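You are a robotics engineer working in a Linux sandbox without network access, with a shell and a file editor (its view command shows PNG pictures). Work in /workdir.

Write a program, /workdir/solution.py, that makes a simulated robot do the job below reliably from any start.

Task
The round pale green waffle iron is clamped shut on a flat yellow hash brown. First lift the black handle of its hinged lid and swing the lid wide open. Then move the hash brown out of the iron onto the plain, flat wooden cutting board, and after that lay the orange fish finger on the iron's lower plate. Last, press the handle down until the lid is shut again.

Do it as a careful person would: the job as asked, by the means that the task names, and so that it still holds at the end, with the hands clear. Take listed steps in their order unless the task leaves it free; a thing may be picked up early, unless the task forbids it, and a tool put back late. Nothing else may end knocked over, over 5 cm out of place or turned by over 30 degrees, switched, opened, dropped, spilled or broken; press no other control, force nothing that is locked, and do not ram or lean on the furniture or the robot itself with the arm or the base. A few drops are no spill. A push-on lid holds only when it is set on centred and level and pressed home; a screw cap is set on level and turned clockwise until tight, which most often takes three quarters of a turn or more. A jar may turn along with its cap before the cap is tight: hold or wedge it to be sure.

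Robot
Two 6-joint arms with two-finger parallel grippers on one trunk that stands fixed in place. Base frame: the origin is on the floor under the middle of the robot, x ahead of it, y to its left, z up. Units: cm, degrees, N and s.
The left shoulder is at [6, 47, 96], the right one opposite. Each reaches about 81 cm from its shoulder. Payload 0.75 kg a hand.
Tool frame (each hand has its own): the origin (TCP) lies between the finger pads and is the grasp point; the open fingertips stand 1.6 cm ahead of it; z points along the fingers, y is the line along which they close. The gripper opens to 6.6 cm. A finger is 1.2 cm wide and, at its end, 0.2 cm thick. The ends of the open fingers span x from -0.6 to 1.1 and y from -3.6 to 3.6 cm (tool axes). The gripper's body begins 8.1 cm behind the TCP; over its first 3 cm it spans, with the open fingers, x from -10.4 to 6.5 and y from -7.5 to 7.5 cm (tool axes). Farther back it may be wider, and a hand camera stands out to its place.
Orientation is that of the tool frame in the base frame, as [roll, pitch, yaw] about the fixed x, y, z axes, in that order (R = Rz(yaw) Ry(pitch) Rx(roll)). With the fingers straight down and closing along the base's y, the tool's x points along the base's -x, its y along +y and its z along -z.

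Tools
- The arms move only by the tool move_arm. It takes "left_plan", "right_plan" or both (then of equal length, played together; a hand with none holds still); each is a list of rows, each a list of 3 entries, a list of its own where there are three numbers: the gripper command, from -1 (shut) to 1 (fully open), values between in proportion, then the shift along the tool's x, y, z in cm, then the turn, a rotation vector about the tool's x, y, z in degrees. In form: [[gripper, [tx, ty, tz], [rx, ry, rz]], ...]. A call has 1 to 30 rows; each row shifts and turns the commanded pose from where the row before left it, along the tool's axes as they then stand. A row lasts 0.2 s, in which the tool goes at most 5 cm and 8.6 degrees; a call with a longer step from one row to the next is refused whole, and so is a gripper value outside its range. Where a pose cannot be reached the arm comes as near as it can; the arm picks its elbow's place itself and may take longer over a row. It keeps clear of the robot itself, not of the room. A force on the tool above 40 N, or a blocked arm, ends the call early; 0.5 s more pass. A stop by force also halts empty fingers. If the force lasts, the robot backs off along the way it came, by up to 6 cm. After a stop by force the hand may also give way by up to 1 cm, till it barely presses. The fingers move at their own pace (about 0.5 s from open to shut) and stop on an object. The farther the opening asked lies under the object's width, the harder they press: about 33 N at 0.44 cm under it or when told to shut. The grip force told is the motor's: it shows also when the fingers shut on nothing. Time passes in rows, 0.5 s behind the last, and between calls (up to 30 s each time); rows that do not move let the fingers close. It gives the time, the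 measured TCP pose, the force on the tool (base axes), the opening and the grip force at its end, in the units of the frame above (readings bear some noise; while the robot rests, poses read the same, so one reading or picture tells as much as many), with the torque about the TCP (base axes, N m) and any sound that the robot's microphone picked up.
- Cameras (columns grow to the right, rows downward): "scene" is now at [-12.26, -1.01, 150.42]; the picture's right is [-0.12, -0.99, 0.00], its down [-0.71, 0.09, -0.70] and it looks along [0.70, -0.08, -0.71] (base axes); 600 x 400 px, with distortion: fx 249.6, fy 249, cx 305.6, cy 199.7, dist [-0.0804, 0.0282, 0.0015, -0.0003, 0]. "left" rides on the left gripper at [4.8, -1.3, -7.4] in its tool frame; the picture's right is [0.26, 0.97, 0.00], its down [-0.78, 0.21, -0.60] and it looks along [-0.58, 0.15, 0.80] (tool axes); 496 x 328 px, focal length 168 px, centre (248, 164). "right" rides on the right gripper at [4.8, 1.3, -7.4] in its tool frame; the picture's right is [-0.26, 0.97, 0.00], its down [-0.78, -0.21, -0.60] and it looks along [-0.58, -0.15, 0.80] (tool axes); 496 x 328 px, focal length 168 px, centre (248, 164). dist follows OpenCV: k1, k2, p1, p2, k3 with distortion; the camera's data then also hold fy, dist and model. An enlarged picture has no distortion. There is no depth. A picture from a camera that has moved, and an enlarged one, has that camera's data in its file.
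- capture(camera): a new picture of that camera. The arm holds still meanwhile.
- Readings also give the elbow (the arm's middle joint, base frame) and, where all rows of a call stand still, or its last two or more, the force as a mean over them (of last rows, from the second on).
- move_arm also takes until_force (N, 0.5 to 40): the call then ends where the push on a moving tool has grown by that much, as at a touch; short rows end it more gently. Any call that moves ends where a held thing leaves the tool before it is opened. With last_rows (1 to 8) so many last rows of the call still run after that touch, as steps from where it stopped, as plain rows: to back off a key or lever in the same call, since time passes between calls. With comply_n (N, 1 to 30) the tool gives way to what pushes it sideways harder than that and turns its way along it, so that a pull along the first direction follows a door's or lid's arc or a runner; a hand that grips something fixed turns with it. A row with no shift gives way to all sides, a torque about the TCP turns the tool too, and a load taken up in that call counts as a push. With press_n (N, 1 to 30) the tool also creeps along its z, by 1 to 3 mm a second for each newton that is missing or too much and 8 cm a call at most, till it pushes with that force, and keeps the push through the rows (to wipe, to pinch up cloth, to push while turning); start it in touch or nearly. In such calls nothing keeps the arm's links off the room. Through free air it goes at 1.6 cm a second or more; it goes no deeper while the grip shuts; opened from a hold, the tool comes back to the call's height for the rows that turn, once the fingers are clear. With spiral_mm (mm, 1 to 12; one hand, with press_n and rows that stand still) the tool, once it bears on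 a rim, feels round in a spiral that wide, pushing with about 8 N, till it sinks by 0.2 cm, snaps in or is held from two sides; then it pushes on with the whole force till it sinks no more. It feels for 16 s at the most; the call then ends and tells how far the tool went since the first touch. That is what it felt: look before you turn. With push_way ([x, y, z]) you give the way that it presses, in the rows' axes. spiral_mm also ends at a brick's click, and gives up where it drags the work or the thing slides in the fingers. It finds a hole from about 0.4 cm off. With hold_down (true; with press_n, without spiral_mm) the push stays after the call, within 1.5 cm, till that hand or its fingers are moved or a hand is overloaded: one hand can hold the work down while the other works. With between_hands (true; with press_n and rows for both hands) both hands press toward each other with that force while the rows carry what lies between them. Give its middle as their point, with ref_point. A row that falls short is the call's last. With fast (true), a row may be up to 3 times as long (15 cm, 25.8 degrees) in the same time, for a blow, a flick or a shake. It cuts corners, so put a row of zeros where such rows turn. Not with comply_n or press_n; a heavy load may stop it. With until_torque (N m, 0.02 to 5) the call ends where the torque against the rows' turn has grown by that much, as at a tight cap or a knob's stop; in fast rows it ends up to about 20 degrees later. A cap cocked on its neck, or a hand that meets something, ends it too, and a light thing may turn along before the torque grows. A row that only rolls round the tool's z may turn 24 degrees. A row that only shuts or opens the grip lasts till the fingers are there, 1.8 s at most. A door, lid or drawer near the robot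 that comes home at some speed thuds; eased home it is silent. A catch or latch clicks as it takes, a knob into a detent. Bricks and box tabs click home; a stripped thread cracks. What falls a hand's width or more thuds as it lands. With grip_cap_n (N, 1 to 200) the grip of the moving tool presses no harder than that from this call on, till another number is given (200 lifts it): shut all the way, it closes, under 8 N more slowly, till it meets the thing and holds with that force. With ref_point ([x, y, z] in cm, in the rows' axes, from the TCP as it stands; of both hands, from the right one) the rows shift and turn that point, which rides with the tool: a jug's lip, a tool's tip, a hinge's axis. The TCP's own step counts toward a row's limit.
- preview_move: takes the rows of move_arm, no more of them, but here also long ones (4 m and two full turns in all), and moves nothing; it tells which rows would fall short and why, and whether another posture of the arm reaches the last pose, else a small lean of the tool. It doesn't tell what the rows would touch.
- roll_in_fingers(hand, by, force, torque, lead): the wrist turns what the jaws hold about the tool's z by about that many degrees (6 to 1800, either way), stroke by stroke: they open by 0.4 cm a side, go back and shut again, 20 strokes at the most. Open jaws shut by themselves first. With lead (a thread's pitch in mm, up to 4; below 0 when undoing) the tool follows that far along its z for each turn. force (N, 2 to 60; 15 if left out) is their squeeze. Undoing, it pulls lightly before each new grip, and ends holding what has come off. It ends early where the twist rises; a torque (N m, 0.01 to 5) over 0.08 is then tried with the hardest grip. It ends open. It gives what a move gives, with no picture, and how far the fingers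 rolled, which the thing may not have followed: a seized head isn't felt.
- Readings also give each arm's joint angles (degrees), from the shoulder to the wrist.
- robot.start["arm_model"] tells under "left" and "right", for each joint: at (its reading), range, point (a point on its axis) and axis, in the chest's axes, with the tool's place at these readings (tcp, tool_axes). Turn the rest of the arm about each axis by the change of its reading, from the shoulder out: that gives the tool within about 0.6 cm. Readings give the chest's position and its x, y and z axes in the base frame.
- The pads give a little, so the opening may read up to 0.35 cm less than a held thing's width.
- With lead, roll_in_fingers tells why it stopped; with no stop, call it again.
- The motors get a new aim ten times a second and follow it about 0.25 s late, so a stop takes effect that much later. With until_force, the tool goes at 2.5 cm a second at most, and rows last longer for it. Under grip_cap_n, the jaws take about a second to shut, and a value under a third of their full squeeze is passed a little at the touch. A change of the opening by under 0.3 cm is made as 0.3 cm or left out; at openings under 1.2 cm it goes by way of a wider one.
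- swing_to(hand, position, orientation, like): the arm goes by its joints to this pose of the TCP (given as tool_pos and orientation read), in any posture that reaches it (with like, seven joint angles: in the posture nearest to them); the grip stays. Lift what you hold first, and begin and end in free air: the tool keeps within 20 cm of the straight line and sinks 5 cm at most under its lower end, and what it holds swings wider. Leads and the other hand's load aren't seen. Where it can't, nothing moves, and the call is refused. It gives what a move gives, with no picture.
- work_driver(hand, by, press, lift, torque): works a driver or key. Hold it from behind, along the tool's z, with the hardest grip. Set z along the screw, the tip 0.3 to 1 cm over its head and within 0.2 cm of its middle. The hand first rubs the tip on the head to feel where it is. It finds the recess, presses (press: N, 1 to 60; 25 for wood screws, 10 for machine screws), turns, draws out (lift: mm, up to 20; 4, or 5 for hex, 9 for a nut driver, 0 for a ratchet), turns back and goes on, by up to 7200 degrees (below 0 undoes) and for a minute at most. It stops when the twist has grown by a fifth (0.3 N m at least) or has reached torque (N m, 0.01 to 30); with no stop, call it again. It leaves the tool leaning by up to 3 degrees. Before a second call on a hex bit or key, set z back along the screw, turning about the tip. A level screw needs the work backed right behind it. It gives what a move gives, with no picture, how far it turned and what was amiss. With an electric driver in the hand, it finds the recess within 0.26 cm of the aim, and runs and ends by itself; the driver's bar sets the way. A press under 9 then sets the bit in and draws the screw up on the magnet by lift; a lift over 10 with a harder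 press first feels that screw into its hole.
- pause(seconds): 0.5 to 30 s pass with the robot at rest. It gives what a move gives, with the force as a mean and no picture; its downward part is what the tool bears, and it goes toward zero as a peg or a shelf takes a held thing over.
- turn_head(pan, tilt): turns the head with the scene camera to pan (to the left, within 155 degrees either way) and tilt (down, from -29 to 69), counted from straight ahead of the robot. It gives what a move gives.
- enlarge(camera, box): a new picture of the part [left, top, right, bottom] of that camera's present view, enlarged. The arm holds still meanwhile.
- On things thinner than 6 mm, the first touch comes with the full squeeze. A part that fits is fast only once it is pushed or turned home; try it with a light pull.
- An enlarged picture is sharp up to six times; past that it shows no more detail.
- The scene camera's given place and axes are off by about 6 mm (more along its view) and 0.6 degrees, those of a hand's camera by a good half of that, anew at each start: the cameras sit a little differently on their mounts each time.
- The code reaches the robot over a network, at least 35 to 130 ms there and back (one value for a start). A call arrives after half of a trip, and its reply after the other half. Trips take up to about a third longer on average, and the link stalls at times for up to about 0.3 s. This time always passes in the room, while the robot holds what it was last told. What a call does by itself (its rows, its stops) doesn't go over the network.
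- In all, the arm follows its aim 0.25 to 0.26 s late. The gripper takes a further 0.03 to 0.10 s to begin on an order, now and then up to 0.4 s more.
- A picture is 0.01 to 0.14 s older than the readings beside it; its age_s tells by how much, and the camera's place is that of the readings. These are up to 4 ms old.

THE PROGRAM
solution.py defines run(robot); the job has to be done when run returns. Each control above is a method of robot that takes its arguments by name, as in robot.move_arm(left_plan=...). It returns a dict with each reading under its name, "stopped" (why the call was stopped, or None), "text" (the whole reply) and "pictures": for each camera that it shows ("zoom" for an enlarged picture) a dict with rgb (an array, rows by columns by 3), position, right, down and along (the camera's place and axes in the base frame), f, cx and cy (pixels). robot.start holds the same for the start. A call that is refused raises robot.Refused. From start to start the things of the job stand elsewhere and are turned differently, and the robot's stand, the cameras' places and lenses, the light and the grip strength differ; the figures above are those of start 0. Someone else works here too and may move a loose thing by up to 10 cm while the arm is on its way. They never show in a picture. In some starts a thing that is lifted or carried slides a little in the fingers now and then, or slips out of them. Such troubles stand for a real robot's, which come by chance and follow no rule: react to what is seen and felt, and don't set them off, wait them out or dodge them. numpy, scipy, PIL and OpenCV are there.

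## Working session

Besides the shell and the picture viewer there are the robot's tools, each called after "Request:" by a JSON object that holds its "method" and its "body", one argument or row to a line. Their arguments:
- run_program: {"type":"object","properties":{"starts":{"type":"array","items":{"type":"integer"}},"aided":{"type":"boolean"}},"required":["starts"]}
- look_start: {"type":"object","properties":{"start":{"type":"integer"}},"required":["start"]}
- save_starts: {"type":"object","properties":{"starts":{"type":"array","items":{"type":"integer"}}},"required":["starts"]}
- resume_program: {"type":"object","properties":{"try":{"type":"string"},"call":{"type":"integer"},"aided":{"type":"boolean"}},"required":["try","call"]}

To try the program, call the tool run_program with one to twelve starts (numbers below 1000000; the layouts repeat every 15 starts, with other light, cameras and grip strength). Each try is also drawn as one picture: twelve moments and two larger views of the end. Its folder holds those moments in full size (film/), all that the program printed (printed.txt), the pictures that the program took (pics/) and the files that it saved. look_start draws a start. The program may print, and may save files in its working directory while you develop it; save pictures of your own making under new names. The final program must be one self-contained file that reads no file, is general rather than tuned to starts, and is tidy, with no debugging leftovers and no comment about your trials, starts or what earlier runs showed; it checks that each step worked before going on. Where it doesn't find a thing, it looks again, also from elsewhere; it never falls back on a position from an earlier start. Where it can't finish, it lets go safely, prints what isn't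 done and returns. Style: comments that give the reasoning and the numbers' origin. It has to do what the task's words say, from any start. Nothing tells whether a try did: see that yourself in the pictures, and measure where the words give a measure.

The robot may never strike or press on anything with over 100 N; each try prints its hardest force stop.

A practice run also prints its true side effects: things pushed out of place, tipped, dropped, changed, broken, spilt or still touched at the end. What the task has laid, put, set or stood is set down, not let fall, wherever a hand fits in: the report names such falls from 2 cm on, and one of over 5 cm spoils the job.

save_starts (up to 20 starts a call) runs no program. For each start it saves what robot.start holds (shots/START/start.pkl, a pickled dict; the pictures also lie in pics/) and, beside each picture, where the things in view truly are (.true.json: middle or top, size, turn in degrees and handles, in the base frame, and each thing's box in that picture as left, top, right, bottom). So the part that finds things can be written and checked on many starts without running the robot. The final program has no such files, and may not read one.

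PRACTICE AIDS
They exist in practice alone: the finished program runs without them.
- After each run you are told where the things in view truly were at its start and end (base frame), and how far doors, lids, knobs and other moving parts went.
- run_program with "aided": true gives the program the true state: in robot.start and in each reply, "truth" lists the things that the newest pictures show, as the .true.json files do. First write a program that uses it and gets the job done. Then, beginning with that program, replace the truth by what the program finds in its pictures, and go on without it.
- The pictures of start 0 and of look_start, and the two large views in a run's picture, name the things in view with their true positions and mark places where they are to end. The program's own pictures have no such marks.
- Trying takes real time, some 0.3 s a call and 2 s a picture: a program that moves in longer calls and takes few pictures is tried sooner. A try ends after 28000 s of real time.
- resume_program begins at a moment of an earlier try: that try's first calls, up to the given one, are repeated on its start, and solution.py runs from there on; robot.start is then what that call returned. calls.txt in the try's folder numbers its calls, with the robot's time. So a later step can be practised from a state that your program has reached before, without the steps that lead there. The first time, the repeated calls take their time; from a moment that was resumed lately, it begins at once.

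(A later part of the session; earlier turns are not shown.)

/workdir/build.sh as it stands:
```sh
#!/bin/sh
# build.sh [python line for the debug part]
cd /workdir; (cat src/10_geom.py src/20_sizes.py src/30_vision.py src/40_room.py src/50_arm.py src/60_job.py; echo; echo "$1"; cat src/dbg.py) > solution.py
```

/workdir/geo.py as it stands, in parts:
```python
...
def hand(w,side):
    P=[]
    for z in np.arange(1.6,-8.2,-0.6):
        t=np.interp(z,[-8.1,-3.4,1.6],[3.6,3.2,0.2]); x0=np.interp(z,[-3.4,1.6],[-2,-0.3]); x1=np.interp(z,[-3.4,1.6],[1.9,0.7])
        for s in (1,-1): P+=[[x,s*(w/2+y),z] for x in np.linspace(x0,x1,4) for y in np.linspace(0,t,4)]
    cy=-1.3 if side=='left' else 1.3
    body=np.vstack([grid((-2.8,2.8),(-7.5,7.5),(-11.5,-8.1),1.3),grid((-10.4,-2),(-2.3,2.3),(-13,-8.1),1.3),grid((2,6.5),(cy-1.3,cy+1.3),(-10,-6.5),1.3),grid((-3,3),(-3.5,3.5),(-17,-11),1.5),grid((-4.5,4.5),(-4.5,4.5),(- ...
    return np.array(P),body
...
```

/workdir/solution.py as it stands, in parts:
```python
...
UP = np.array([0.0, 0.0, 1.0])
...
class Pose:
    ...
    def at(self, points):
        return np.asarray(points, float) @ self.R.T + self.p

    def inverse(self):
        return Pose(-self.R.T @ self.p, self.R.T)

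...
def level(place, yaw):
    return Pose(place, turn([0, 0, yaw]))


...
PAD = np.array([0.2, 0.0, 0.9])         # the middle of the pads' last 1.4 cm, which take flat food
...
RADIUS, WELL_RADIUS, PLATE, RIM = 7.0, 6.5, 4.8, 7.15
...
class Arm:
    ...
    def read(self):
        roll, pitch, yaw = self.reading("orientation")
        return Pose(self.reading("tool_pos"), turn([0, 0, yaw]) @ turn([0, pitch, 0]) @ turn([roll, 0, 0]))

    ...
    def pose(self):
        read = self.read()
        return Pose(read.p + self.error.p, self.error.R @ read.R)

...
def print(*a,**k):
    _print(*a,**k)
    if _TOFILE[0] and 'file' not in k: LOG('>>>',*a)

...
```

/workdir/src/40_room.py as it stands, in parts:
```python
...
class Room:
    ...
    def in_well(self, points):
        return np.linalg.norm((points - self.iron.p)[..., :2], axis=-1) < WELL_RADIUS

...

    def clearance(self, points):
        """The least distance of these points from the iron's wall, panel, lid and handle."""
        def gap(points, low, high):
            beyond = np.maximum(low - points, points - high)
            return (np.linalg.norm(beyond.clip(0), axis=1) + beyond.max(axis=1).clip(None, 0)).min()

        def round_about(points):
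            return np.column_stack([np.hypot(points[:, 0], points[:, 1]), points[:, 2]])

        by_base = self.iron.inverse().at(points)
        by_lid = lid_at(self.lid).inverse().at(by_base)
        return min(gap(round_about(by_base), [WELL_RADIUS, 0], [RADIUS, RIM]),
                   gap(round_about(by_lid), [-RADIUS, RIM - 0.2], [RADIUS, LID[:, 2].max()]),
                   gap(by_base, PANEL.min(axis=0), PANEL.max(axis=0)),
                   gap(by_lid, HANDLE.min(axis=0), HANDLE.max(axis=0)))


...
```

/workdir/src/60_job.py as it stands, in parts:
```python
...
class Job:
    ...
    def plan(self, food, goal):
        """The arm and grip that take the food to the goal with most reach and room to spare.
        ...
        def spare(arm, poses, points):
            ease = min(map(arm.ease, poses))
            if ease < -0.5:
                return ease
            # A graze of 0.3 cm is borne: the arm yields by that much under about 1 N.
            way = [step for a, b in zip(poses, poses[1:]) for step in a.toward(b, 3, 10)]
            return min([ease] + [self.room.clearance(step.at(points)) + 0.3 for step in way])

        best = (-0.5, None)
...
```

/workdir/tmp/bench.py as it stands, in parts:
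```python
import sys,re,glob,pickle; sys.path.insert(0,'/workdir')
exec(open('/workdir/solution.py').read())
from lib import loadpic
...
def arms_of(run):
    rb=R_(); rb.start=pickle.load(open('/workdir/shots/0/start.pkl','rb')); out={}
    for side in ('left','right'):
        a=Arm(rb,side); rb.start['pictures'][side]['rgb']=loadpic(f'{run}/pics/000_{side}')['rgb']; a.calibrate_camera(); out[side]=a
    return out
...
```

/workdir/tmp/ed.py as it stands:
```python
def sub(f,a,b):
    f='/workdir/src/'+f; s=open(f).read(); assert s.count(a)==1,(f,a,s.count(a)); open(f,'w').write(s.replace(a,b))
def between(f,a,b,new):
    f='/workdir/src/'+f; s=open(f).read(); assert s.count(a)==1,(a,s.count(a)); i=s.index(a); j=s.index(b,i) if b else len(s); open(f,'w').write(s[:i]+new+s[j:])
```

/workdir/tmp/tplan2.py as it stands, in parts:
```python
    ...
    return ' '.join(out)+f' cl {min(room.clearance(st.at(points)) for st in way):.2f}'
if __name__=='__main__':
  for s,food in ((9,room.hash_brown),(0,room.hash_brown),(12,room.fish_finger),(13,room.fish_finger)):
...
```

Request:
{"method": "run_program", "body": {
  "starts": [47,42,19,49,39,52,53,55],
  "aided": true
}}

```text
start 47: the program crashed; ended at 102 s after 70 calls; force stops 0; side effects: none; picture: runs/020_start47/film.png
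truly, at the start (base frame, cm): waffle iron lid middle [46.8, 2.0, 99.5], turned to -0.0 degrees (shut 0.0, open 100.0); small wooden board top [44.0, 23.0, 92.2], turned 0.0 degrees; fish finger middle [31.8, -7.3, 91.8], turned 93.0 degrees; small wooden board middle [44.0, 23.0, 91.6], turned 0.0 degrees; juice glass middle [63.0, 59.0, 95.3], turned -90.0 degrees
truly, at the end (base frame, cm): waffle iron lid middle [57.0, 2.0, 106.3], turned to 96.5 degrees (shut 0.0, open 100.0); hash brown middle [43.4, 23.3, 93.0], turned -89.0 degrees; small wooden board top [44.0, 23.0, 92.2], turned 0.0 degrees; fish finger middle [31.8, -7.3, 91.8], turned 93.0 degrees; waffle iron top [47.2, 2.0, 95.8], turned -90.0 degrees; small wooden board middle [44.0, 23.0, 91.6], turned 0.0 degrees; juice glass middle [63.0, 59.0, 95.3], turned -90.0 degrees
truly, parts that move: waffle iron lid turns from 0 (shut) to 100 (open) degrees: -0 at the start, -0 to 96.5 on the way, 96.5 at the end; waffle iron switch turns from -11 (shut) to 11 (open) degrees: -11 at the start, -11 to -11 on the way, -11 at the end; baking unit top drawer slides from 0 (shut) to 370 (open) mm: 0 at the start, 0 to 0 on the way, 0 at the end; vacuum canister pump slides from 0 (shut) to 26 (open) mm: -0 at the start, -0 to -0 on the way, -0 at the end
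Traceback (most recent call last):
  File "solution.py", line 1018, in run
    _TOFILE[0]=True; _run(robot)
                     ~~~~^^^^^^^
  File "solution.py", line 999, in run
    job.persist(reached, attempt)
    ~~~~~~~~~~~^^^^^^^^^^^^^^^^^^
  File "solution.py", line 753, in persist
    attempt()
    ~~~~~~~^^
  File "solution.py", line 983, in take_out_hash_brown
    self.transfer(self.room.hash_brown, board.pose.p + board.height * UP, board.parts())
    ~~~~~~~~~~~~~^^^^^^^^^^^^^^^^^^^^^^^^^^^^^^^^^^^^^^^^^^^^^^^^^^^^^^^^^^^^^^^^^^^^^^^
  File "solution.py", line 971, in transfer
    DBGX('above', arm, room, food, above, grip, landmarks)
                       ^^^^
NameError: name 'room' is not defined. Did you mean: 'self.room'?

start 42: the program crashed; ended at 102 s after 66 calls; force stops 0; side effects: none; picture: runs/020_start42/film.png
truly, at the start (base frame, cm): waffle iron lid middle [46.8, 2.0, 99.5], turned to -0.0 degrees (shut 0.0, open 100.0); small wooden board top [44.0, 23.0, 92.2], turned 0.0 degrees; fish finger middle [52.1, -13.3, 91.8], turned 115.0 degrees; small wooden board middle [44.0, 23.0, 91.6], turned 0.0 degrees; juice glass middle [63.0, 59.0, 95.3], turned -90.0 degrees
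truly, at the end (base frame, cm): waffle iron lid middle [57.2, 2.0, 106.2], turned to 98.1 degrees (shut 0.0, open 100.0); hash brown middle [43.4, 23.5, 93.0], turned -91.0 degrees; small wooden board top [44.0, 23.0, 92.2], turned 0.0 degrees; fish finger middle [52.1, -13.3, 91.8], turned 115.0 degrees; waffle iron top [47.2, 2.0, 95.8], turned -90.0 degrees; small wooden board middle [44.0, 23.0, 91.6], turned 0.0 degrees; juice glass middle [63.0, 59.0, 95.3], turned -90.0 degrees; utensil unit top drawer middle [49.5, 61.8, 77.1], slid to 0.0 (shut 0.0, open 37.0)
truly, parts that move: waffle iron lid turns from 0 (shut) to 100 (open) degrees: -0 at the start, -0 to 98.1 on the way, 98.1 at the end; waffle iron switch turns from -11 (shut) to 11 (open) degrees: -11 at the start, -11 to -11 on the way, -11 at the end; baking unit top drawer slides from 0 (shut) to 370 (open) mm: 0 at the start, 0 to 0 on the way, 0 at the end; vacuum canister pump slides from 0 (shut) to 26 (open) mm: -0 at the start, -0 to -0 on the way, -0 at the end; utensil unit top drawer slides from 0 (shut) to 370 (open) mm: 0 at the start, 0 to 0 on the way, 0 at the end
Traceback (most recent call last):
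  File "solution.py", line 1018, in run
    _TOFILE[0]=True; _run(robot)
                     ~~~~^^^^^^^
  File "solution.py", line 999, in run
    job.persist(reached, attempt)
    ~~~~~~~~~~~^^^^^^^^^^^^^^^^^^
  File "solution.py", line 753, in persist
    attempt()
    ~~~~~~~^^
  File "solution.py", line 983, in take_out_hash_brown
    self.transfer(self.room.hash_brown, board.pose.p + board.height * UP, board.parts())
    ~~~~~~~~~~~~~^^^^^^^^^^^^^^^^^^^^^^^^^^^^^^^^^^^^^^^^^^^^^^^^^^^^^^^^^^^^^^^^^^^^^^^
  File "solution.py", line 971, in transfer
    DBGX('above', arm, room, food, above, grip, landmarks)
                       ^^^^
NameError: name 'room' is not defined. Did you mean: 'self.room'?

start 19: the program crashed; ended at 100 s after 71 calls; force stops 0; side effects: none; picture: runs/020_start19/film.png
truly, at the start (base frame, cm): waffle iron lid middle [46.8, 2.0, 99.5], turned to -0.0 degrees (shut 0.0, open 100.0); small wooden board top [44.0, 23.0, 92.2], turned 0.0 degrees; fish finger middle [39.4, -12.8, 91.8], turned 30.0 degrees; small wooden board middle [44.0, 23.0, 91.6], turned 0.0 degrees; juice glass middle [63.0, 59.0, 95.3], turned -90.0 degrees
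truly, at the end (base frame, cm): waffle iron lid middle [56.9, 2.1, 106.3], turned to 96.6 degrees (shut 0.0, open 100.0); hash brown middle [43.5, 23.6, 93.0], turned -91.0 degrees; small wooden board top [44.0, 23.0, 92.2], turned 0.0 degrees; fish finger middle [39.4, -12.8, 91.8], turned 30.0 degrees; waffle iron top [47.1, 1.9, 95.8], turned -89.0 degrees; small wooden board middle [44.0, 23.0, 91.6], turned 0.0 degrees; juice glass middle [63.0, 59.0, 95.3], turned -90.0 degrees; utensil unit top drawer middle [49.5, 61.8, 77.1], slid to 0.0 (shut 0.0, open 37.0)
truly, parts that move: waffle iron lid turns from 0 (shut) to 100 (open) degrees: -0 at the start, -0 to 96.6 on the way, 96.6 at the end; waffle iron switch turns from -11 (shut) to 11 (open) degrees: -11 at the start, -11 to -11 on the way, -11 at the end; baking unit top drawer slides from 0 (shut) to 370 (open) mm: 0 at the start, 0 to 0 on the way, 0 at the end; vacuum canister pump slides from 0 (shut) to 26 (open) mm: -0 at the start, -0 to -0 on the way, -0 at the end; utensil unit top drawer slides from 0 (shut) to 370 (open) mm: 0 at the start, 0 to 0 on the way, 0 at the end
Traceback (most recent call last):
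  File "solution.py", line 1018, in run
    _TOFILE[0]=True; _run(robot)
                     ~~~~^^^^^^^
  File "solution.py", line 999, in run
    job.persist(reached, attempt)
    ~~~~~~~~~~~^^^^^^^^^^^^^^^^^^
  File "solution.py", line 753, in persist
    attempt()
    ~~~~~~~^^
  File "solution.py", line 983, in take_out_hash_brown
    self.transfer(self.room.hash_brown, board.pose.p + board.height * UP, board.parts())
    ~~~~~~~~~~~~~^^^^^^^^^^^^^^^^^^^^^^^^^^^^^^^^^^^^^^^^^^^^^^^^^^^^^^^^^^^^^^^^^^^^^^^
  File "solution.py", line 971, in transfer
    DBGX('above', arm, room, food, above, grip, landmarks)
                       ^^^^
NameError: name 'room' is not defined. Did you mean: 'self.room'?

start 49: the program crashed; ended at 103 s after 70 calls; force stops 0; side effects: hash brown was let fall 3 cm into its place; picture: runs/020_start49/film.png
truly, at the start (base frame, cm): waffle iron lid middle [46.8, 2.0, 99.5], turned to -0.0 degrees (shut 0.0, open 100.0); small wooden board top [44.0, 23.0, 92.2], turned 0.0 degrees; fish finger middle [39.4, -12.8, 91.8], turned 30.0 degrees; small wooden board middle [44.0, 23.0, 91.6], turned 0.0 degrees; juice glass middle [63.0, 59.0, 95.3], turned -90.0 degrees
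truly, at the end (base frame, cm): waffle iron lid middle [57.0, 2.0, 106.2], turned to 97.4 degrees (shut 0.0, open 100.0); hash brown middle [43.5, 23.2, 93.0], turned -90.0 degrees; small wooden board top [44.0, 23.0, 92.2], turned 0.0 degrees; fish finger middle [39.4, -12.8, 91.8], turned 30.0 degrees; waffle iron top [47.1, 2.0, 95.8], turned -90.0 degrees; small wooden board middle [44.0, 23.0, 91.6], turned 0.0 degrees; juice glass middle [63.0, 59.0, 95.3], turned -90.0 degrees
truly, parts that move: waffle iron lid turns from 0 (shut) to 100 (open) degrees: -0 at the start, -0 to 97.4 on the way, 97.4 at the end; waffle iron switch turns from -11 (shut) to 11 (open) degrees: -11 at the start, -11 to -11 on the way, -11 at the end; baking unit top drawer slides from 0 (shut) to 370 (open) mm: 0 at the start, 0 to 0 on the way, 0 at the end; vacuum canister pump slides from 0 (shut) to 26 (open) mm: -0 at the start, -0 to -0 on the way, -0 at the end; utensil unit top drawer slides from 0 (shut) to 370 (open) mm: 0 at the start, 0 to 0 on the way, 0 at the end
Traceback (most recent call last):
  File "solution.py", line 1018, in run
    _TOFILE[0]=True; _run(robot)
                     ~~~~^^^^^^^
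  File "solution.py", line 999, in run
    job.persist(reached, attempt)
    ~~~~~~~~~~~^^^^^^^^^^^^^^^^^^
  File "solution.py", line 753, in persist
    attempt()
    ~~~~~~~^^
  File "solution.py", line 983, in take_out_hash_brown
    self.transfer(self.room.hash_brown, board.pose.p + board.height * UP, board.parts())
    ~~~~~~~~~~~~~^^^^^^^^^^^^^^^^^^^^^^^^^^^^^^^^^^^^^^^^^^^^^^^^^^^^^^^^^^^^^^^^^^^^^^^
  File "solution.py", line 971, in transfer
    DBGX('above', arm, room, food, above, grip, landmarks)
                       ^^^^
NameError: name 'room' is not defined. Did you mean: 'self.room'?

start 39: the program crashed; ended at 168 s after 117 calls; force stops 0; side effects: none; picture: runs/020_start39/film.png
truly, at the start (base frame, cm): waffle iron lid middle [51.8, -3.0, 99.5], turned to -0.0 degrees (shut 0.0, open 100.0); small wooden board top [49.0, 18.0, 92.2], turned 0.0 degrees; fish finger middle [45.2, -18.5, 91.8], turned 50.0 degrees; small wooden board middle [49.0, 18.0, 91.6], turned 0.0 degrees; juice glass middle [68.0, 54.0, 95.3], turned -90.0 degrees
truly, at the end (base frame, cm): waffle iron lid middle [62.4, -2.6, 106.2], turned to 97.2 degrees (shut 0.0, open 100.0); hash brown middle [47.3, 17.8, 94.9], turned -121.0 degrees; small wooden board top [49.0, 18.0, 92.2], turned 0.0 degrees; fish finger middle [45.2, -18.5, 91.8], turned 50.0 degrees; waffle iron top [52.5, -2.9, 95.8], turned -89.0 degrees; small wooden board middle [49.0, 18.0, 91.6], turned 0.0 degrees; juice glass middle [68.0, 54.0, 95.3], turned -90.0 degrees
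truly, parts that move: waffle iron lid turns from 0 (shut) to 100 (open) degrees: -0 at the start, -0 to 97.2 on the way, 97.2 at the end; waffle iron switch turns from -11 (shut) to 11 (open) degrees: -11 at the start, -11 to -11 on the way, -11 at the end; baking unit top drawer slides from 0 (shut) to 370 (open) mm: 0 at the start, 0 to 0 on the way, 0 at the end
Trying again: the fingers did not close on the hash brown
Trying again: the fingers did not close on the hash brown
Traceback (most recent call last):
  File "solution.py", line 1018, in run
    _TOFILE[0]=True; _run(robot)
                     ~~~~^^^^^^^
  File "solution.py", line 999, in run
    job.persist(reached, attempt)
    ~~~~~~~~~~~^^^^^^^^^^^^^^^^^^
  File "solution.py", line 753, in persist
    attempt()
    ~~~~~~~^^
  File "solution.py", line 983, in take_out_hash_brown
    self.transfer(self.room.hash_brown, board.pose.p + board.height * UP, board.parts())
    ~~~~~~~~~~~~~^^^^^^^^^^^^^^^^^^^^^^^^^^^^^^^^^^^^^^^^^^^^^^^^^^^^^^^^^^^^^^^^^^^^^^^
  File "solution.py", line 971, in transfer
    DBGX('above', arm, room, food, above, grip, landmarks)
                       ^^^^
NameError: name 'room' is not defined. Did you mean: 'self.room'?

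start 52: the program crashed; ended at 110 s after 70 calls; force stops 0; side effects: none; picture: runs/020_start52/film.png
truly, at the start (base frame, cm): waffle iron lid middle [46.8, 2.0, 99.5], turned to -0.0 degrees (shut 0.0, open 100.0); small wooden board top [44.0, 23.0, 92.2], turned 0.0 degrees; fish finger middle [51.6, -12.9, 91.8], turned 87.0 degrees; small wooden board middle [44.0, 23.0, 91.6], turned 0.0 degrees; juice glass middle [63.0, 59.0, 95.3], turned -90.0 degrees
truly, at the end (base frame, cm): waffle iron lid middle [57.0, 2.0, 106.3], turned to 96.7 degrees (shut 0.0, open 100.0); hash brown middle [43.7, 23.5, 93.0], turned -91.0 degrees; small wooden board top [44.0, 23.0, 92.2], turned 0.0 degrees; fish finger middle [51.6, -12.9, 91.8], turned 87.0 degrees; waffle iron top [47.2, 2.0, 95.8], turned -90.0 degrees; small wooden board middle [44.0, 23.0, 91.6], turned 0.0 degrees; juice glass middle [63.0, 59.0, 95.3], turned -90.0 degrees
truly, parts that move: waffle iron lid turns from 0 (shut) to 100 (open) degrees: -0 at the start, -0 to 96.7 on the way, 96.7 at the end; waffle iron switch turns from -11 (shut) to 11 (open) degrees: -11 at the start, -11 to -11 on the way, -11 at the end; baking unit top drawer slides from 0 (shut) to 370 (open) mm: 0 at the start, 0 to 0 on the way, 0 at the end; vacuum canister pump slides from 0 (shut) to 26 (open) mm: -0 at the start, -0 to -0 on the way, -0 at the end
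Traceback (most recent call last):
  File "solution.py", line 1018, in run
    _TOFILE[0]=True; _run(robot)
                     ~~~~^^^^^^^
  File "solution.py", line 999, in run
    job.persist(reached, attempt)
    ~~~~~~~~~~~^^^^^^^^^^^^^^^^^^
  File "solution.py", line 753, in persist
    attempt()
    ~~~~~~~^^
  File "solution.py", line 983, in take_out_hash_brown
    self.transfer(self.room.hash_brown, board.pose.p + board.height * UP, board.parts())
    ~~~~~~~~~~~~~^^^^^^^^^^^^^^^^^^^^^^^^^^^^^^^^^^^^^^^^^^^^^^^^^^^^^^^^^^^^^^^^^^^^^^^
  File "solution.py", line 971, in transfer
    DBGX('above', arm, room, food, above, grip, landmarks)
                       ^^^^
NameError: name 'room' is not defined. Did you mean: 'self.room'?

start 53: the program crashed; ended at 97 s after 66 calls; force stops 0; side effects: hash brown was let fall 3 cm into its place; picture: runs/020_start53/film.png
truly, at the start (base frame, cm): waffle iron lid middle [46.8, 2.0, 99.5], turned to -0.0 degrees (shut 0.0, open 100.0); small wooden board top [44.0, 23.0, 92.2], turned 0.0 degrees; fish finger middle [34.7, -15.0, 91.8], turned -14.0 degrees; small wooden board middle [44.0, 23.0, 91.6], turned 0.0 degrees; juice glass middle [63.0, 59.0, 95.3], turned -90.0 degrees
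truly, at the end (base frame, cm): waffle iron lid middle [56.9, 2.0, 106.2], turned to 97.3 degrees (shut 0.0, open 100.0); hash brown middle [43.2, 22.7, 93.0], turned -93.0 degrees; small wooden board top [44.0, 23.0, 92.2], turned 0.0 degrees; fish finger middle [34.7, -15.0, 91.8], turned -14.0 degrees; waffle iron top [47.0, 2.0, 95.8], turned -90.0 degrees; small wooden board middle [44.0, 23.0, 91.6], turned 0.0 degrees; juice glass middle [63.0, 59.0, 95.3], turned -90.0 degrees
truly, parts that move: waffle iron lid turns from 0 (shut) to 100 (open) degrees: -0 at the start, -0 to 97.3 on the way, 97.3 at the end; waffle iron switch turns from -11 (shut) to 11 (open) degrees: -11 at the start, -11 to -11 on the way, -11 at the end; baking unit top drawer slides from 0 (shut) to 370 (open) mm: 0 at the start, 0 to 0 on the way, 0 at the end; vacuum canister pump slides from 0 (shut) to 26 (open) mm: -0 at the start, -0 to -0 on the way, -0 at the end
Traceback (most recent call last):
  File "solution.py", line 1018, in run
    _TOFILE[0]=True; _run(robot)
                     ~~~~^^^^^^^
  File "solution.py", line 999, in run
    job.persist(reached, attempt)
    ~~~~~~~~~~~^^^^^^^^^^^^^^^^^^
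  File "solution.py", line 753, in persist
    attempt()
    ~~~~~~~^^
  File "solution.py", line 983, in take_out_hash_brown
    self.transfer(self.room.hash_brown, board.pose.p + board.height * UP, board.parts())
    ~~~~~~~~~~~~~^^^^^^^^^^^^^^^^^^^^^^^^^^^^^^^^^^^^^^^^^^^^^^^^^^^^^^^^^^^^^^^^^^^^^^^
  File "solution.py", line 971, in transfer
    DBGX('above', arm, room, food, above, grip, landmarks)
                       ^^^^
NameError: name 'room' is not defined. Did you mean: 'self.room'?

start 55: the program crashed; ended at 103 s after 72 calls; force stops 0; side effects: hash brown was let fall 2 cm into its place; picture: runs/020_start55/film.png
truly, at the start (base frame, cm): waffle iron lid middle [46.8, 7.0, 99.5], turned to -0.0 degrees (shut 0.0, open 100.0); small wooden board top [44.0, 28.0, 92.2], turned 0.0 degrees; fish finger middle [33.2, -5.0, 91.8], turned -41.0 degrees; small wooden board middle [44.0, 28.0, 91.6], turned 0.0 degrees; juice glass middle [63.0, 64.0, 95.3], turned -90.0 degrees
truly, at the end (base frame, cm): waffle iron lid middle [57.1, 7.0, 106.2], turned to 98.8 degrees (shut 0.0, open 100.0); hash brown middle [43.7, 27.8, 93.0], turned -86.0 degrees; small wooden board top [44.0, 28.0, 92.2], turned 0.0 degrees; fish finger middle [33.2, -5.0, 91.8], turned -41.0 degrees; waffle iron top [47.0, 7.0, 95.8], turned -90.0 degrees; small wooden board middle [44.0, 28.0, 91.6], turned 0.0 degrees; juice glass middle [63.0, 64.0, 95.3], turned -90.0 degrees; walnut middle [62.8, 25.5, 92.9], turned -120.0 degrees; waffle iron switch middle [38.5, 8.4, 93.6], turned to -11.0 degrees (shut -11.0, open 11.0)
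truly, parts that move: waffle iron lid turns from 0 (shut) to 100 (open) degrees: -0 at the start, -0 to 98.8 on the way, 98.8 at the end; waffle iron switch turns from -11 (shut) to 11 (open) degrees: -11 at the start, -11 to -11 on the way, -11 at the end; baking unit top drawer slides from 0 (shut) to 370 (open) mm: 0 at the start, 0 to 0 on the way, 0 at the end; vacuum canister pump slides from 0 (shut) to 26 (open) mm: -0 at the start, -0 to -0 on the way, -0 at the end
Traceback (most recent call last):
  File "solution.py", line 1018, in run
    _TOFILE[0]=True; _run(robot)
                     ~~~~^^^^^^^
  File "solution.py", line 999, in run
    job.persist(reached, attempt)
    ~~~~~~~~~~~^^^^^^^^^^^^^^^^^^
  File "solution.py", line 753, in persist
    attempt()
    ~~~~~~~^^
  File "solution.py", line 983, in take_out_hash_brown
    self.transfer(self.room.hash_brown, board.pose.p + board.height * UP, board.parts())
    ~~~~~~~~~~~~~^^^^^^^^^^^^^^^^^^^^^^^^^^^^^^^^^^^^^^^^^^^^^^^^^^^^^^^^^^^^^^^^^^^^^^^
  File "solution.py", line 971, in transfer
    DBGX('above', arm, room, food, above, grip, landmarks)
                       ^^^^
NameError: name 'room' is not defined. Did you mean: 'self.room'?
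```

```bash
cd /workdir; sed -i "s/DBGX('above', arm, room,/DBGX('above', arm, self.room,/" src/60_job.py; python3 -m pyflakes --version; sed -n '/plan hash/,$p' runs/020_start39/log.txt | sed -e 's/  */ /g' -e 's/ lid [0-9.]* iron \[[^]]*\] [-0-9.]* t[0-9]*//' -e 's/ f \[[^]]*\] [-0-9.]* t[0-9]*//' | cut -c1-170 | head -60; for s in 47 42 19 49 52 53 55; do echo $s; grep -E "X |dbg" runs/020_start$s/log.txt | grep -A1 -E "X |hash" | grep -E "X|hash|sight" | sed 's/  */ /g' | grep -v "^--" | awk '/X cage/{c=2} /X grasp/{c=2} /hash/{print;next} c>0{print;c--}' | cut -c1-120; done
```

```text
 plan hash brown left score 0.10 heading -32 -> -34 lean 45 pad [-0.7 -0.56 0.95] width 5.59
71.7 l p[ 29.85 46.92 116.11] c-r[ 0.13 0.03 -0.02] F1 w6.6/0.1 q 91 -0 108 lid 96.9 h [52.2, -2.9, 96.6] -90.0 t0 
76.1 l p[ 41.63 4.14 107.8 ] c-r[ 0.11 -0.43 0.71] F19 w6.6/0.0 q 78 -21 48 h [52.2, -2.9, 96.6] -90.0 t0 
 dbg13 sight left [-0.53 -0.33 -0.25 -0.29 0.13 -1.96] 0.95
 dbg14 hash brown [51.33 -2.42 96.45] 0.5 t0 s0.99 a1.00
77.5 l p[ 41.13 3.73 107.58] c-r[ 0.08 -0.35 0.68] F17 w6.6/0.1 q 77 -21 48 h [52.2, -2.9, 96.6] -90.0 t0 
78.6 l p[ 45.99 0.63 103.23] c-r[ 0.31 -0.18 0.7 ] F22 w6.6/0.0 q 66 -22 46 h [52.2, -2.9, 96.6] -90.0 t0 
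 dbg15 sight left [ 0.18 0.1 0. -0.21 0.13 -0.69] 0.87
 dbg16 hash brown [51.4 -2.47 96.47] -0.4 t0 s1.00 a1.00
79.9 l p[ 46.27 0.68 103.3 ] c-r[ 0.21 -0.13 0.63] F17 w6.6/0.0 q 66 -22 46 h [52.2, -2.9, 96.6] -90.0 t0 
81.5 l p[ 49.37 -2.19 100.36] c-r[ 0.21 -0.11 0.7 ] F30 w6.6/0.1 q 52 -20 48 h [49.2, -3.0, 96.6] -93.0 t0 
 dbg17 hash brown [48.32 -2.6 96.46] -3.6 t0 s0.73 a1.00
83.0 l p[ 46.62 -2.19 100.53] c-r[-0.63 -0.15 2.58] F29 w6.6/0.0 q 61 -20 44 h [49.0, -2.9, 96.6] -94.0 t0 
83.7 l p[ 46.22 -2.39 100.52] c-r[-0.45 0.08 2.52] F28 w6.6/0.0 q 62 -20 44 h [49.0, -2.9, 96.6] -94.0 t0 
84.5 l p[ 46.01 -2.36 100.41] c-r[-0.28 0.23 2.47] F26 w6.6/0.1 q 62 -20 44 h [49.0, -2.9, 96.6] -94.0 t0 
86.3 l p[46.76 -3.4 99.67] c-r[ 0.75 0.56 -0.81] F19 w6.6/0.8 q 60 -21 42 h [49.3, -3.2, 96.6] -93.0 t0 
 X grasp off [-0.42 -0.57 1.49] bias [ 0.17 0.2 0. -0.37 -0.5 0.21 -0.1 ]
 dbg18 hash brown [48.37 -2.76 96.46] -3.7 t0 s0.41 a0.93
92.3 l p[46.44 -4.02 99.68] c-r[ 1.07 1.18 -0.82] F14 w3.97/2.5 q 60 -21 41 h [49.7, -2.8, 96.6] -94.0 t0 
93.7 l p[47.39 -3.22 99.66] c-r[ 0.12 0.38 -0.8 ] F13 w6.6/1.2 q 60 -21 41 h [49.7, -2.8, 96.6] -94.0 t0 
>>> Trying again: the fingers did not close on the hash brown
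95.8 l p[ 43.24 -0.12 104.86] c-r[-0.37 0.33 2.4 ] F23 w6.57/0.1 q 71 -23 43 h [49.7, -2.8, 96.6] -94.0 t0 
99.6 l p[ 29.82 46.8 115.9 ] c-r[0.24 0.29 0.1 ] F16 w6.57/0.1 q 91 -2 107 lid 97.0 h [49.7, -2.8, 96.6] -94.0 t0 
 dbg19 iron [51.66 -2.17 91.67] -0.5 lid 96.2 a0.95 n1
 dbg20 cutting board [47.96 18.5 91.83] 0.0 t0 s1.00 a1.00
 dbg21 hash brown [48.84 -2.38 96.48] -3.9 t0 s0.66 a0.97
 plan hash brown left score -0.06 heading -36 -> -34 lean 40 pad [-0.7 -0.56 0.95] width 5.59
105.5 l p[ 29.8 46.98 116.03] c-r[ 0.26 0.11 -0.03] F10 w6.57/0.0 q 91 -2 107 lid 97.0 h [49.7, -2.8, 96.6] -94.0 t0 
109.8 l p[ 40.37 4.52 108.33] c-r[ 0.14 -0.32 0.62] F20 w6.57/0.0 q 73 -16 56 h [49.7, -2.8, 96.6] -94.0 t0 
 dbg22 sight left [-0.13 -0.07 0.05 0.01 -0.11 0.6 ] 0.93
 dbg23 hash brown [49. -2.41 96.48] -3.7 t0 s0.67 a1.00
111.2 l p[ 40.27 4.37 108.49] c-r[ 0.11 -0.24 0.51] F20 w6.57/0.1 q 72 -16 56 h [49.7, -2.8, 96.6] -94.0 t0 
112.4 l p[ 44.1 0.69 103.55] c-r[ 0.29 -0.11 0.65] F18 w6.57/0.1 q 65 -16 52 h [49.7, -2.8, 96.6] -94.0 t0 
 dbg24 sight left [ 0.07 -0.07 -0.01 0.27 -0.2 0.08] 0.83
 dbg25 hash brown [48.95 -2.39 96.48] -3.5 t0 s0.64 a1.00
113.8 l p[ 44.29 0.52 103.59] c-r[ 0.17 -0.01 0.61] F9 w6.57/0.1 q 65 -15 51 h [49.7, -2.8, 96.6] -94.0 t0 
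115.3 l p[ 47.08 -2.03 100.6 ] c-r[ 0.28 -0.06 0.6 ] F29 w6.57/0.1 q 54 -14 52 h [49.7, -2.8, 96.6] -93.0 t0 
 dbg26 hash brown [48.82 -2.47 96.48] -3.9 t0 s0.62 a1.00
116.2 l p[ 47.04 -2.31 100.61] c-r[-0.11 -0.18 0.58] F30 w6.57/0.0 q 52 -13 54 h [49.7, -2.8, 96.6] -93.0 t0 
117.0 l p[ 46.98 -2.18 100.61] c-r[-0.26 0.15 2.61] F32 w6.57/0.1 q 53 -14 53 h [49.7, -2.8, 96.6] -93.0 t0 
118.7 l p[ 47.59 -3.05 100.51] c-r[ 0.39 0.29 -1.6 ] F23 w6.57/0.0 q 52 -14 51 h [49.8, -3.2, 96.6] -91.0 t0 
 X grasp off [-0.15 -0.32 2.26] bias [ 0.18 0.22 0. -0.3 -0.6 -0.05 0.44]
 dbg27 hash brown [48.97 -2.94 96.47] -1.5 t0 s0.66 a0.98
124.2 l p[48.39 -2.61 99.73] c-r[-0.41 -0.15 -0.82] F18 w0.0/0.6 q 52 -14 50 h [49.8, -3.9, 96.6] -90.0 t0 
126.6 l p[48.43 -2.6 99.84] c-r[-0.45 -0.16 -0.93] F13 w6.6/0.0 q 52 -14 50 h [50.8, -2.6, 96.6] -90.0 t0 
>>> Trying again: the fingers did not close on the hash brown
128.7 l p[ 44.65 0.16 105.65] c-r[-0.44 0.41 2.31] F27 w6.6/0.1 q 61 -15 53 h [50.8, -2.6, 96.6] -90.0 t0 
132.7 l p[ 29.91 46.81 115.77] c-r[-0.27 0.26 0.72] F9 w6.6/0.0 q 91 -1 107 lid 97.1 h [50.8, -2.6, 96.6] -90.0 t0 
 dbg28 iron [51.81 -2.53 91.66] 2.1 lid 96.4 a0.95 n1
 dbg29 cutting board [47.96 18.5 91.82] 0.0 t0 s1.00 a1.00
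 dbg30 hash brown [49.94 -2.18 96.45] -0.8 t0 s0.86 a0.97
 plan hash brown left score 0.01 heading -33 -> -34 lean 40 pad [-0.7 -0.56 0.95] width 5.59
138.0 l p[ 29.86 46.98 115.97] c-r[-0.22 0.09 0.52] F5 w6.6/0.0 q 90 -1 107 lid 97.1 h [50.8, -2.6, 96.6] -90.0 t0 
142.3 l p[ 41.03 4.28 108.85] c-r[ 0.13 -0.26 0.56] F20 w6.6/0.0 q 70 -17 58 h [50.8, -2.6, 96.6] -90.0 t0 
 dbg31 sight left [-0.05 -0.01 -0.03 -0.19 0.17 -0.05] 0.93
 dbg32 hash brown [50.08 -2.23 96.46] -1.3 t0 s0.85 a0.96
143.7 l p[ 40.99 4.21 108.88] c-r[ 0.11 -0.19 0.5 ] F15 w6.6/0.1 q 70 -18 57 h [50.8, -2.6, 96.6] -90.0 t0 
145.0 l p[ 45.12 0.91 103.58] c-r[ 0.26 -0.26 0.54] F25 w6.6/0.1 q 62 -16 53 h [50.8, -2.6, 96.6] -90.0 t0 
 dbg33 sight left [ 0.07 0.03 0.01 0.22 -0.06 0.14] 0.89
 dbg34 hash brown [50.04 -2.19 96.46] -0.5 t0 s0.84 a0.97
47
 X cage off [ 0.07 -0.08 0.02] bias [-0.06 -0.06 0. -0.14 -0.21 -0.61 -0.34]
 dbg06 sight left [-0.05 -0.09 -0.05 -0.42 -0.12 0.14] 0.95
 dbg10 hash brown [47.9 1.73 95.52] -0.7 t0 s1.00 a0.93
 dbg12 hash brown [47.91 1.78 95.52] -0.0 t0 s1.00 a1.00
 dbg14 hash brown [47.91 1.77 95.53] -1.0 t0 s1.00 a1.00
 dbg15 hash brown [48. 1.85 95.56] -1.1 t0 s1.00 a0.99
 X grasp off [-0.08 0.03 0.16] bias [ 0.07 -0.11 0. 0.21 -0.7 -0.35 0.18]
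 dbg16 hash brown [48.05 1.83 95.6 ] -1.4 t0 s0.95 a0.98
 dbg17 sight left [-0.03 -0.1 -0.07 -0.35 0.5 -0.58] 1.00
42
 X cage off [-0.1 0.05 0.12] bias [ 0.01 -0.37 0. 0.04 -0.9 -0.73 0.12]
 dbg08 sight left [ 0.05 -0.02 0.06 0.16 0.2 -0.19] 0.81
 dbg12 hash brown [47.16 2.86 97.11] 0.1 t0 s1.00 a0.95
 dbg14 hash brown [47.17 2.94 97.12] 0.0 t0 s1.00 a0.91
 dbg16 hash brown [47.16 2.95 97.13] -0.4 t0 s1.00 a0.94
 dbg17 hash brown [47.11 2.98 97.15] -0.3 t0 s1.00 a1.00
 X grasp off [ 0.04 -0.17 0.13] bias [ 0.07 -0.05 0. 0.07 -0.76 -0.04 0.17]
 dbg18 hash brown [47.14 2.92 97.17] -0.4 t0 s0.97 a0.99
 dbg19 sight left [-0.31 -0.09 0.25 0.08 0.41 0.52] 1.00
19
 X cage off [ 0.16 0.05 -0.03] bias [-0.22 -0.19 0. -0.28 -1.15 -0.59 0.78]
 dbg08 sight left [ 0. 0. 0. -0.29 0.31 -0.13] 0.78
 dbg12 hash brown [46.28 2.37 97.4 ] 0.3 t0 s1.00 a0.95
 dbg14 hash brown [46.27 2.43 97.41] 1.0 t0 s1.00 a1.00
 dbg16 hash brown [46.24 2.42 97.42] 0.5 t0 s1.00 a1.00
 dbg17 hash brown [46.2 2.45 97.43] 0.3 t0 s1.00 a0.99
 X grasp off [0.14 0.11 0.29] bias [ 0.17 0.28 0. -0.21 -0.27 0.13 0.27]
 dbg18 hash brown [46.2 2.43 97.44] -0.2 t0 s0.95 a0.92
 dbg19 sight left [-0.36 -0.42 0.27 -0.62 -0. 0.07] 1.00
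49
 X cage off [-0.14 0.16 -0.03] bias [ 0.01 -0.3 0. 0.15 -0.27 -0.53 0.06]
 dbg08 sight left [ 0.06 -0. 0.03 -0.17 -0.23 0.3 ] 0.88
 dbg12 hash brown [46.25 2.42 95.82] -0.1 t0 s1.00 a0.95
 dbg14 hash brown [46.23 2.46 95.82] -0.2 t0 s1.00 a1.00
 dbg16 hash brown [46.23 2.47 95.84] -0.8 t0 s1.00 a1.00
 dbg17 hash brown [46.14 2.49 95.84] -0.5 t0 s1.00 a1.00
 X grasp off [0.08 0.15 0.09] bias [ 0.06 0.11 0. 0.12 -0.4 0.09 -0. ]
 dbg18 hash brown [46.15 2.41 95.85] -1.1 t0 s0.94 a0.99
 dbg19 sight left [-0.37 -0.12 0.18 -0.87 0.25 -0.32] 1.00
52
 X cage off [ 0.05 -0.07 0.08] bias [ 0.22 -0.64 0. -0.05 -0.38 -1.1 0.17]
 dbg07 sight left [ 0.02 -0.01 -0.04 0.13 0.02 0.16] 0.93
 dbg11 hash brown [46.24 1.49 95.38] -0.7 t0 s1.00 a0.89
 dbg13 hash brown [46.08 1.6 95.66] -1.7 t5 s1.00 a0.90
 dbg15 hash brown [46.26 1.55 95.39] -1.3 t0 s1.00 a1.00
 dbg16 hash brown [46.29 1.59 95.42] -1.0 t0 s1.00 a0.99
 X grasp off [0.03 0.09 0. ] bias [ 0.05 -0.37 0. 0.17 -0.35 -0.22 -0.09]
 dbg17 hash brown [46.24 1.54 95.45] -1.3 t0 s0.94 a0.95
 dbg18 sight left [-0.19 -0.24 0.31 -0.96 -0.82 0.43] 0.98
53
 X cage off [-0.07 -0.11 -0.19] bias [-0.13 -0.41 0. 0.28 -0.31 -0.33 -0.43]
 dbg07 sight left [-0.07 -0.08 0.06 0.01 -0.37 -0.06] 0.88
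 dbg11 hash brown [47.96 1.71 96.23] 0.3 t0 s1.00 a0.94
 dbg13 hash brown [47.97 1.75 96.23] 0.4 t0 s1.00 a1.00
 dbg15 hash brown [47.96 1.76 96.22] 0.4 t0 s1.00 a1.00
 dbg16 hash brown [47.99 1.79 96.22] 0.3 t0 s1.00 a0.99
 X grasp off [-0.04 0.04 -0.04] bias [ 0.12 -0.16 0. -0.13 -0.82 -0.03 0.26]
 dbg17 hash brown [48.05 1.83 96.23] 0.5 t0 s0.95 a1.00
 dbg18 sight left [-0.01 0.52 -0.04 1.19 0.9 0.03] 1.00
55
 X cage off [0.17 0.15 0.04] bias [-0.02 -0.63 0. -0.1 -1.03 -0.95 0.67]
 dbg08 sight left [ 0.02 -0. 0.07 -0.33 -0.19 -0.11] 0.82
 dbg12 hash brown [46.55 7.62 97.1 ] 0.1 t0 s1.00 a0.93
 dbg14 hash brown [46.58 7.68 97.1 ] 0.7 t0 s1.00 a1.00
 dbg16 hash brown [46.56 7.68 97.11] -0.1 t0 s1.00 a1.00
 dbg17 hash brown [46.58 7.72 97.11] -0.1 t0 s1.00 a1.00
 X grasp off [-0.05 0.14 0.39] bias [-0.01 0.37 0. -0.3 -0.47 0.05 0.1 ]
 dbg18 hash brown [46.66 7.78 97.1 ] -0.0 t0 s0.98 a0.99
 dbg19 sight left [-0.21 0.23 0.3 1.01 1.03 0.63] 1.00
python3.13: No module named pyflakes
```

```bash
cd /workdir; cat tmp/tplan2.py | head -30; python3 - <<'E'
exec(open('/workdir/tmp/ed.py').read())
f='40_room.py'
sub(f,'''    def clearance(self, points):
        """The least distance of these points from the iron's wall, panel, lid and handle."""
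''','''    def clearance(self, hand, points):
        """The least distance of a hand's points from the iron's wall, panel, lid and handle.
        The thin wall is thickened on its far side, so that passing through it does not go unseen."""
''')
sub(f,'''        by_base = self.iron.inverse().at(points)
''','''        by_base = self.iron.inverse().at(hand.at(points))
        inner, outer = (WELL_RADIUS, RADIUS + 1.5) if self.in_well(hand.at(PAD)) else (-RADIUS, RADIUS)
''')
sub(f,'[WELL_RADIUS, 0], [RADIUS, RIM]','[inner, -RIM], [outer, RIM]')
f='60_job.py'
sub(f,'''            return min([ease] + [self.room.clearance(step.at(points)) + 0.3 for step in way])
''','''            gap = min(self.room.clearance(step, points) for step in way) + 0.3
            return min(ease, gap) if gap > 0 else -1.0
''')
E
./build.sh; cat > tmp/tplan3.py <<'E'
import sys,pickle,time; from multiprocessing import Pool
src=open('/workdir/solution.py').read()
for a in sys.argv[2:]:
    x,y=a.split('=>'); assert x in src,x; src=src.replace(x,y)
exec(src)
class R_: pass
rb=R_(); rb.start=pickle.load(open('/workdir/shots/0/start.pkl','rb')); job=Job(rb); room=job.room
got={}
def DBGPLAN(best,food): got['b']=best
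def setup(ix,iy):
    room.iron=level([ix,iy,91],0); room.lid=97; room.board.pose=level([ix-3,iy+21,91],0)
def one(a):
    ix,iy,ang,back,yaw=a; setup(ix,iy); f=room.hash_brown; d=np.array([np.cos(np.radians(ang)),np.sin(np.radians(ang)),0])
    r=0
    if back is not None:
        while np.linalg.norm(level((r+.05)*d,yaw).at(f.points)[:,:2],axis=1).max()<6.5: r+=.05
        r-=back
    f.pose=level(room.iron.p+r*d+PLATE*UP,yaw)
    try:
        arm,grip,w,rel=job.plan(f,room.board.pose.p+1.2*UP); g=f.pose@grip
        return f"{got['b'][0]:.2f}{arm.side[0]}{np.degrees(np.arccos(-g.R[2,2])):.0f}"
    except Exception as e: return '   -   '
if __name__=='__main__':
  with Pool(8) as P:
    for ix,iy in ((47,2),(47,7),(52,-3)):
        print(ix,iy,'centre',one((ix,iy,0,None,0)))
        for back in eval(sys.argv[1]):
            print(' ',back,' '.join(P.map(one,[(ix,iy,a,back,0) for a in range(0,360,30)])))
E
nproc; time python3 tmp/tplan3.py "(0.1,0.7,1.4)"; time python3 tmp/tplan3.py "(0.1,0.7,1.4)" "range(25, 51, 5)=>range(0, 51, 5)"
```

```text
import sys,time,json,pickle,glob; sys.path.insert(0,'/workdir')
exec(open('solution.py').read())
class R_: pass
rb=R_(); rb.start=pickle.load(open('shots/0/start.pkl','rb')); job=Job(rb); room=job.room
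def setup(s):
    T=json.load(open(f'shots/{s}/pics/000_scene.true.json'))['things']; g=lambda n:next(t for t in T if t['name']==n and 'centre' in t)
    room.iron=level(np.array(g('waffle iron lid')['pivot'])-HINGE,0); room.lid=97
    room.board.pose=level(list(g('small wooden board')['centre'][:2])+[91],0)
    room.hash_brown.pose=room.iron@level([0.1,0,PLATE],0)
    room.fish_finger.pose=level(list(g('fish finger')['centre'][:2])+[91],g('fish finger')['yaw'])
def show(arm,poses,points):
    out=[]
    for p in poses:
        q=arm.joints_for(p,arm.zero); out.append('--' if q is None else f'{q[3]:.0f}/{q[5]:.0f}')
    way=[st for a,b in zip(poses,poses[1:]) for st in a.toward(b,3,10)]
    return ' '.join(out)+f' cl {min(room.clearance(st.at(points)) for st in way):.2f}'
if __name__=='__main__':
  for s,food in ((9,room.hash_brown),(0,room.hash_brown),(12,room.fish_finger),(13,room.fish_finger)):
    setup(s); print('layout',s)
    for side,arm in job.arms.items():
      for (middle,heading,width),back in product(food.holds[:3 if food is room.hash_brown else 1],(0,180)):
        for lean in (10,25,40,50):
            R=attitude(heading+back,lean); grip=Pose(np.r_[middle,1.15]-R@PAD,R); grasp=food.pose@grip
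            if arm.joints_for(grasp,arm.zero) is None: continue
            print('  ',arm.side,round(heading_of(grasp.R[:,2])),lean,show(arm,job.way_in(grasp),hand_points(min(width+1.6,6.6))))
2
47 2 centre 0.68l40
  0.1 0.63l35 -0.08l25    -    0.28l25 0.21l25    -       -    -0.13l25 0.54l35 0.50l40    -    0.61l40
  0.7 0.94l35 0.25l25    -    0.38l30 0.50l25 -0.01l25    -    0.25l30 0.60l35 0.50l40    -    0.83l35
  1.4 1.13l35 0.50l30 0.25l25 0.62l25 0.74l25 0.29l30 0.16l25 0.45l35 0.64l35 0.59l40 0.16l30 0.96l35
47 7 centre 0.79l25
  0.1 0.63l35 -0.05l45    -    0.28l25 0.21l25    -       -    -0.04l25 0.62l30 0.64l30    -    0.61l40
  0.7 1.08l30 0.25l25    -    0.48l25 0.50l25 -0.01l25    -    0.29l25 0.91l30 0.68l30    -    0.89l35
  1.4 1.19l30 0.67l25 0.25l25 0.78l25 0.74l25 0.36l25 0.17l25 0.75l25 1.10l30 0.68l30 0.16l30 1.14l30
52 -3 centre 0.07l45
  0.1 -0.19l45    -       -       -       -       -       -       -       -       -       -       -   
  0.7 -0.02l45 -0.21l40    -       -    0.13l35    -       -       -       -       -       -       -   
  1.4 -0.02l45 0.05l45 -0.07l40 0.16l40 0.16l40 -0.07l40    -       -       -       -    -0.28l45 -0.22l45
47 2 centre 0.68l40
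  0.1 0.63l35 -0.08l25    -    0.28l25 0.29l20 -0.07l20    -    -0.13l25 0.54l35 0.50l40    -    0.61l40
  0.7 0.94l35 0.25l25 -0.06l20 0.38l30 0.52l20 0.08l20    -    0.25l30 0.60l35 0.50l40    -    0.83l35
  1.4 1.13l35 0.50l30 0.25l25 0.62l25 0.74l25 0.29l30 0.16l25 0.45l35 0.64l35 0.59l40 0.16l30 0.96l35
47 7 centre 0.97l20
  0.1 0.63l35 -0.05l45    -    0.44l15 0.49l10 0.06l10    -    0.06l20 0.62l30 0.64l30    -    0.61l40
  0.7 1.08l30 0.25l25 -0.04l15 0.63l20 0.81l15 0.34l10    -    0.46l20 0.91l30 0.68l30    -    0.89l35
  1.4 1.19l30 0.67l25 0.41l20 0.81l15 0.94l20 0.56l15 0.25l15 0.75l25 1.10l30 0.68l30 0.16l30 1.14l30
52 -3 centre 0.07l45
  0.1 -0.19l45    -       -       -       -       -       -       -       -       -       -       -   
  0.7 -0.02l45 -0.21l40    -       -    0.13l35    -       -       -       -       -       -       -   
  1.4 -0.02l45 0.05l45 -0.07l40 0.16l40 0.16l40 -0.07l40    -       -       -       -    -0.28l45 -0.22l45
real	2m10.385s
user	4m10.216s
sys	0m0.130s

real	4m1.096s
user	7m44.641s
sys	0m0.134s
```

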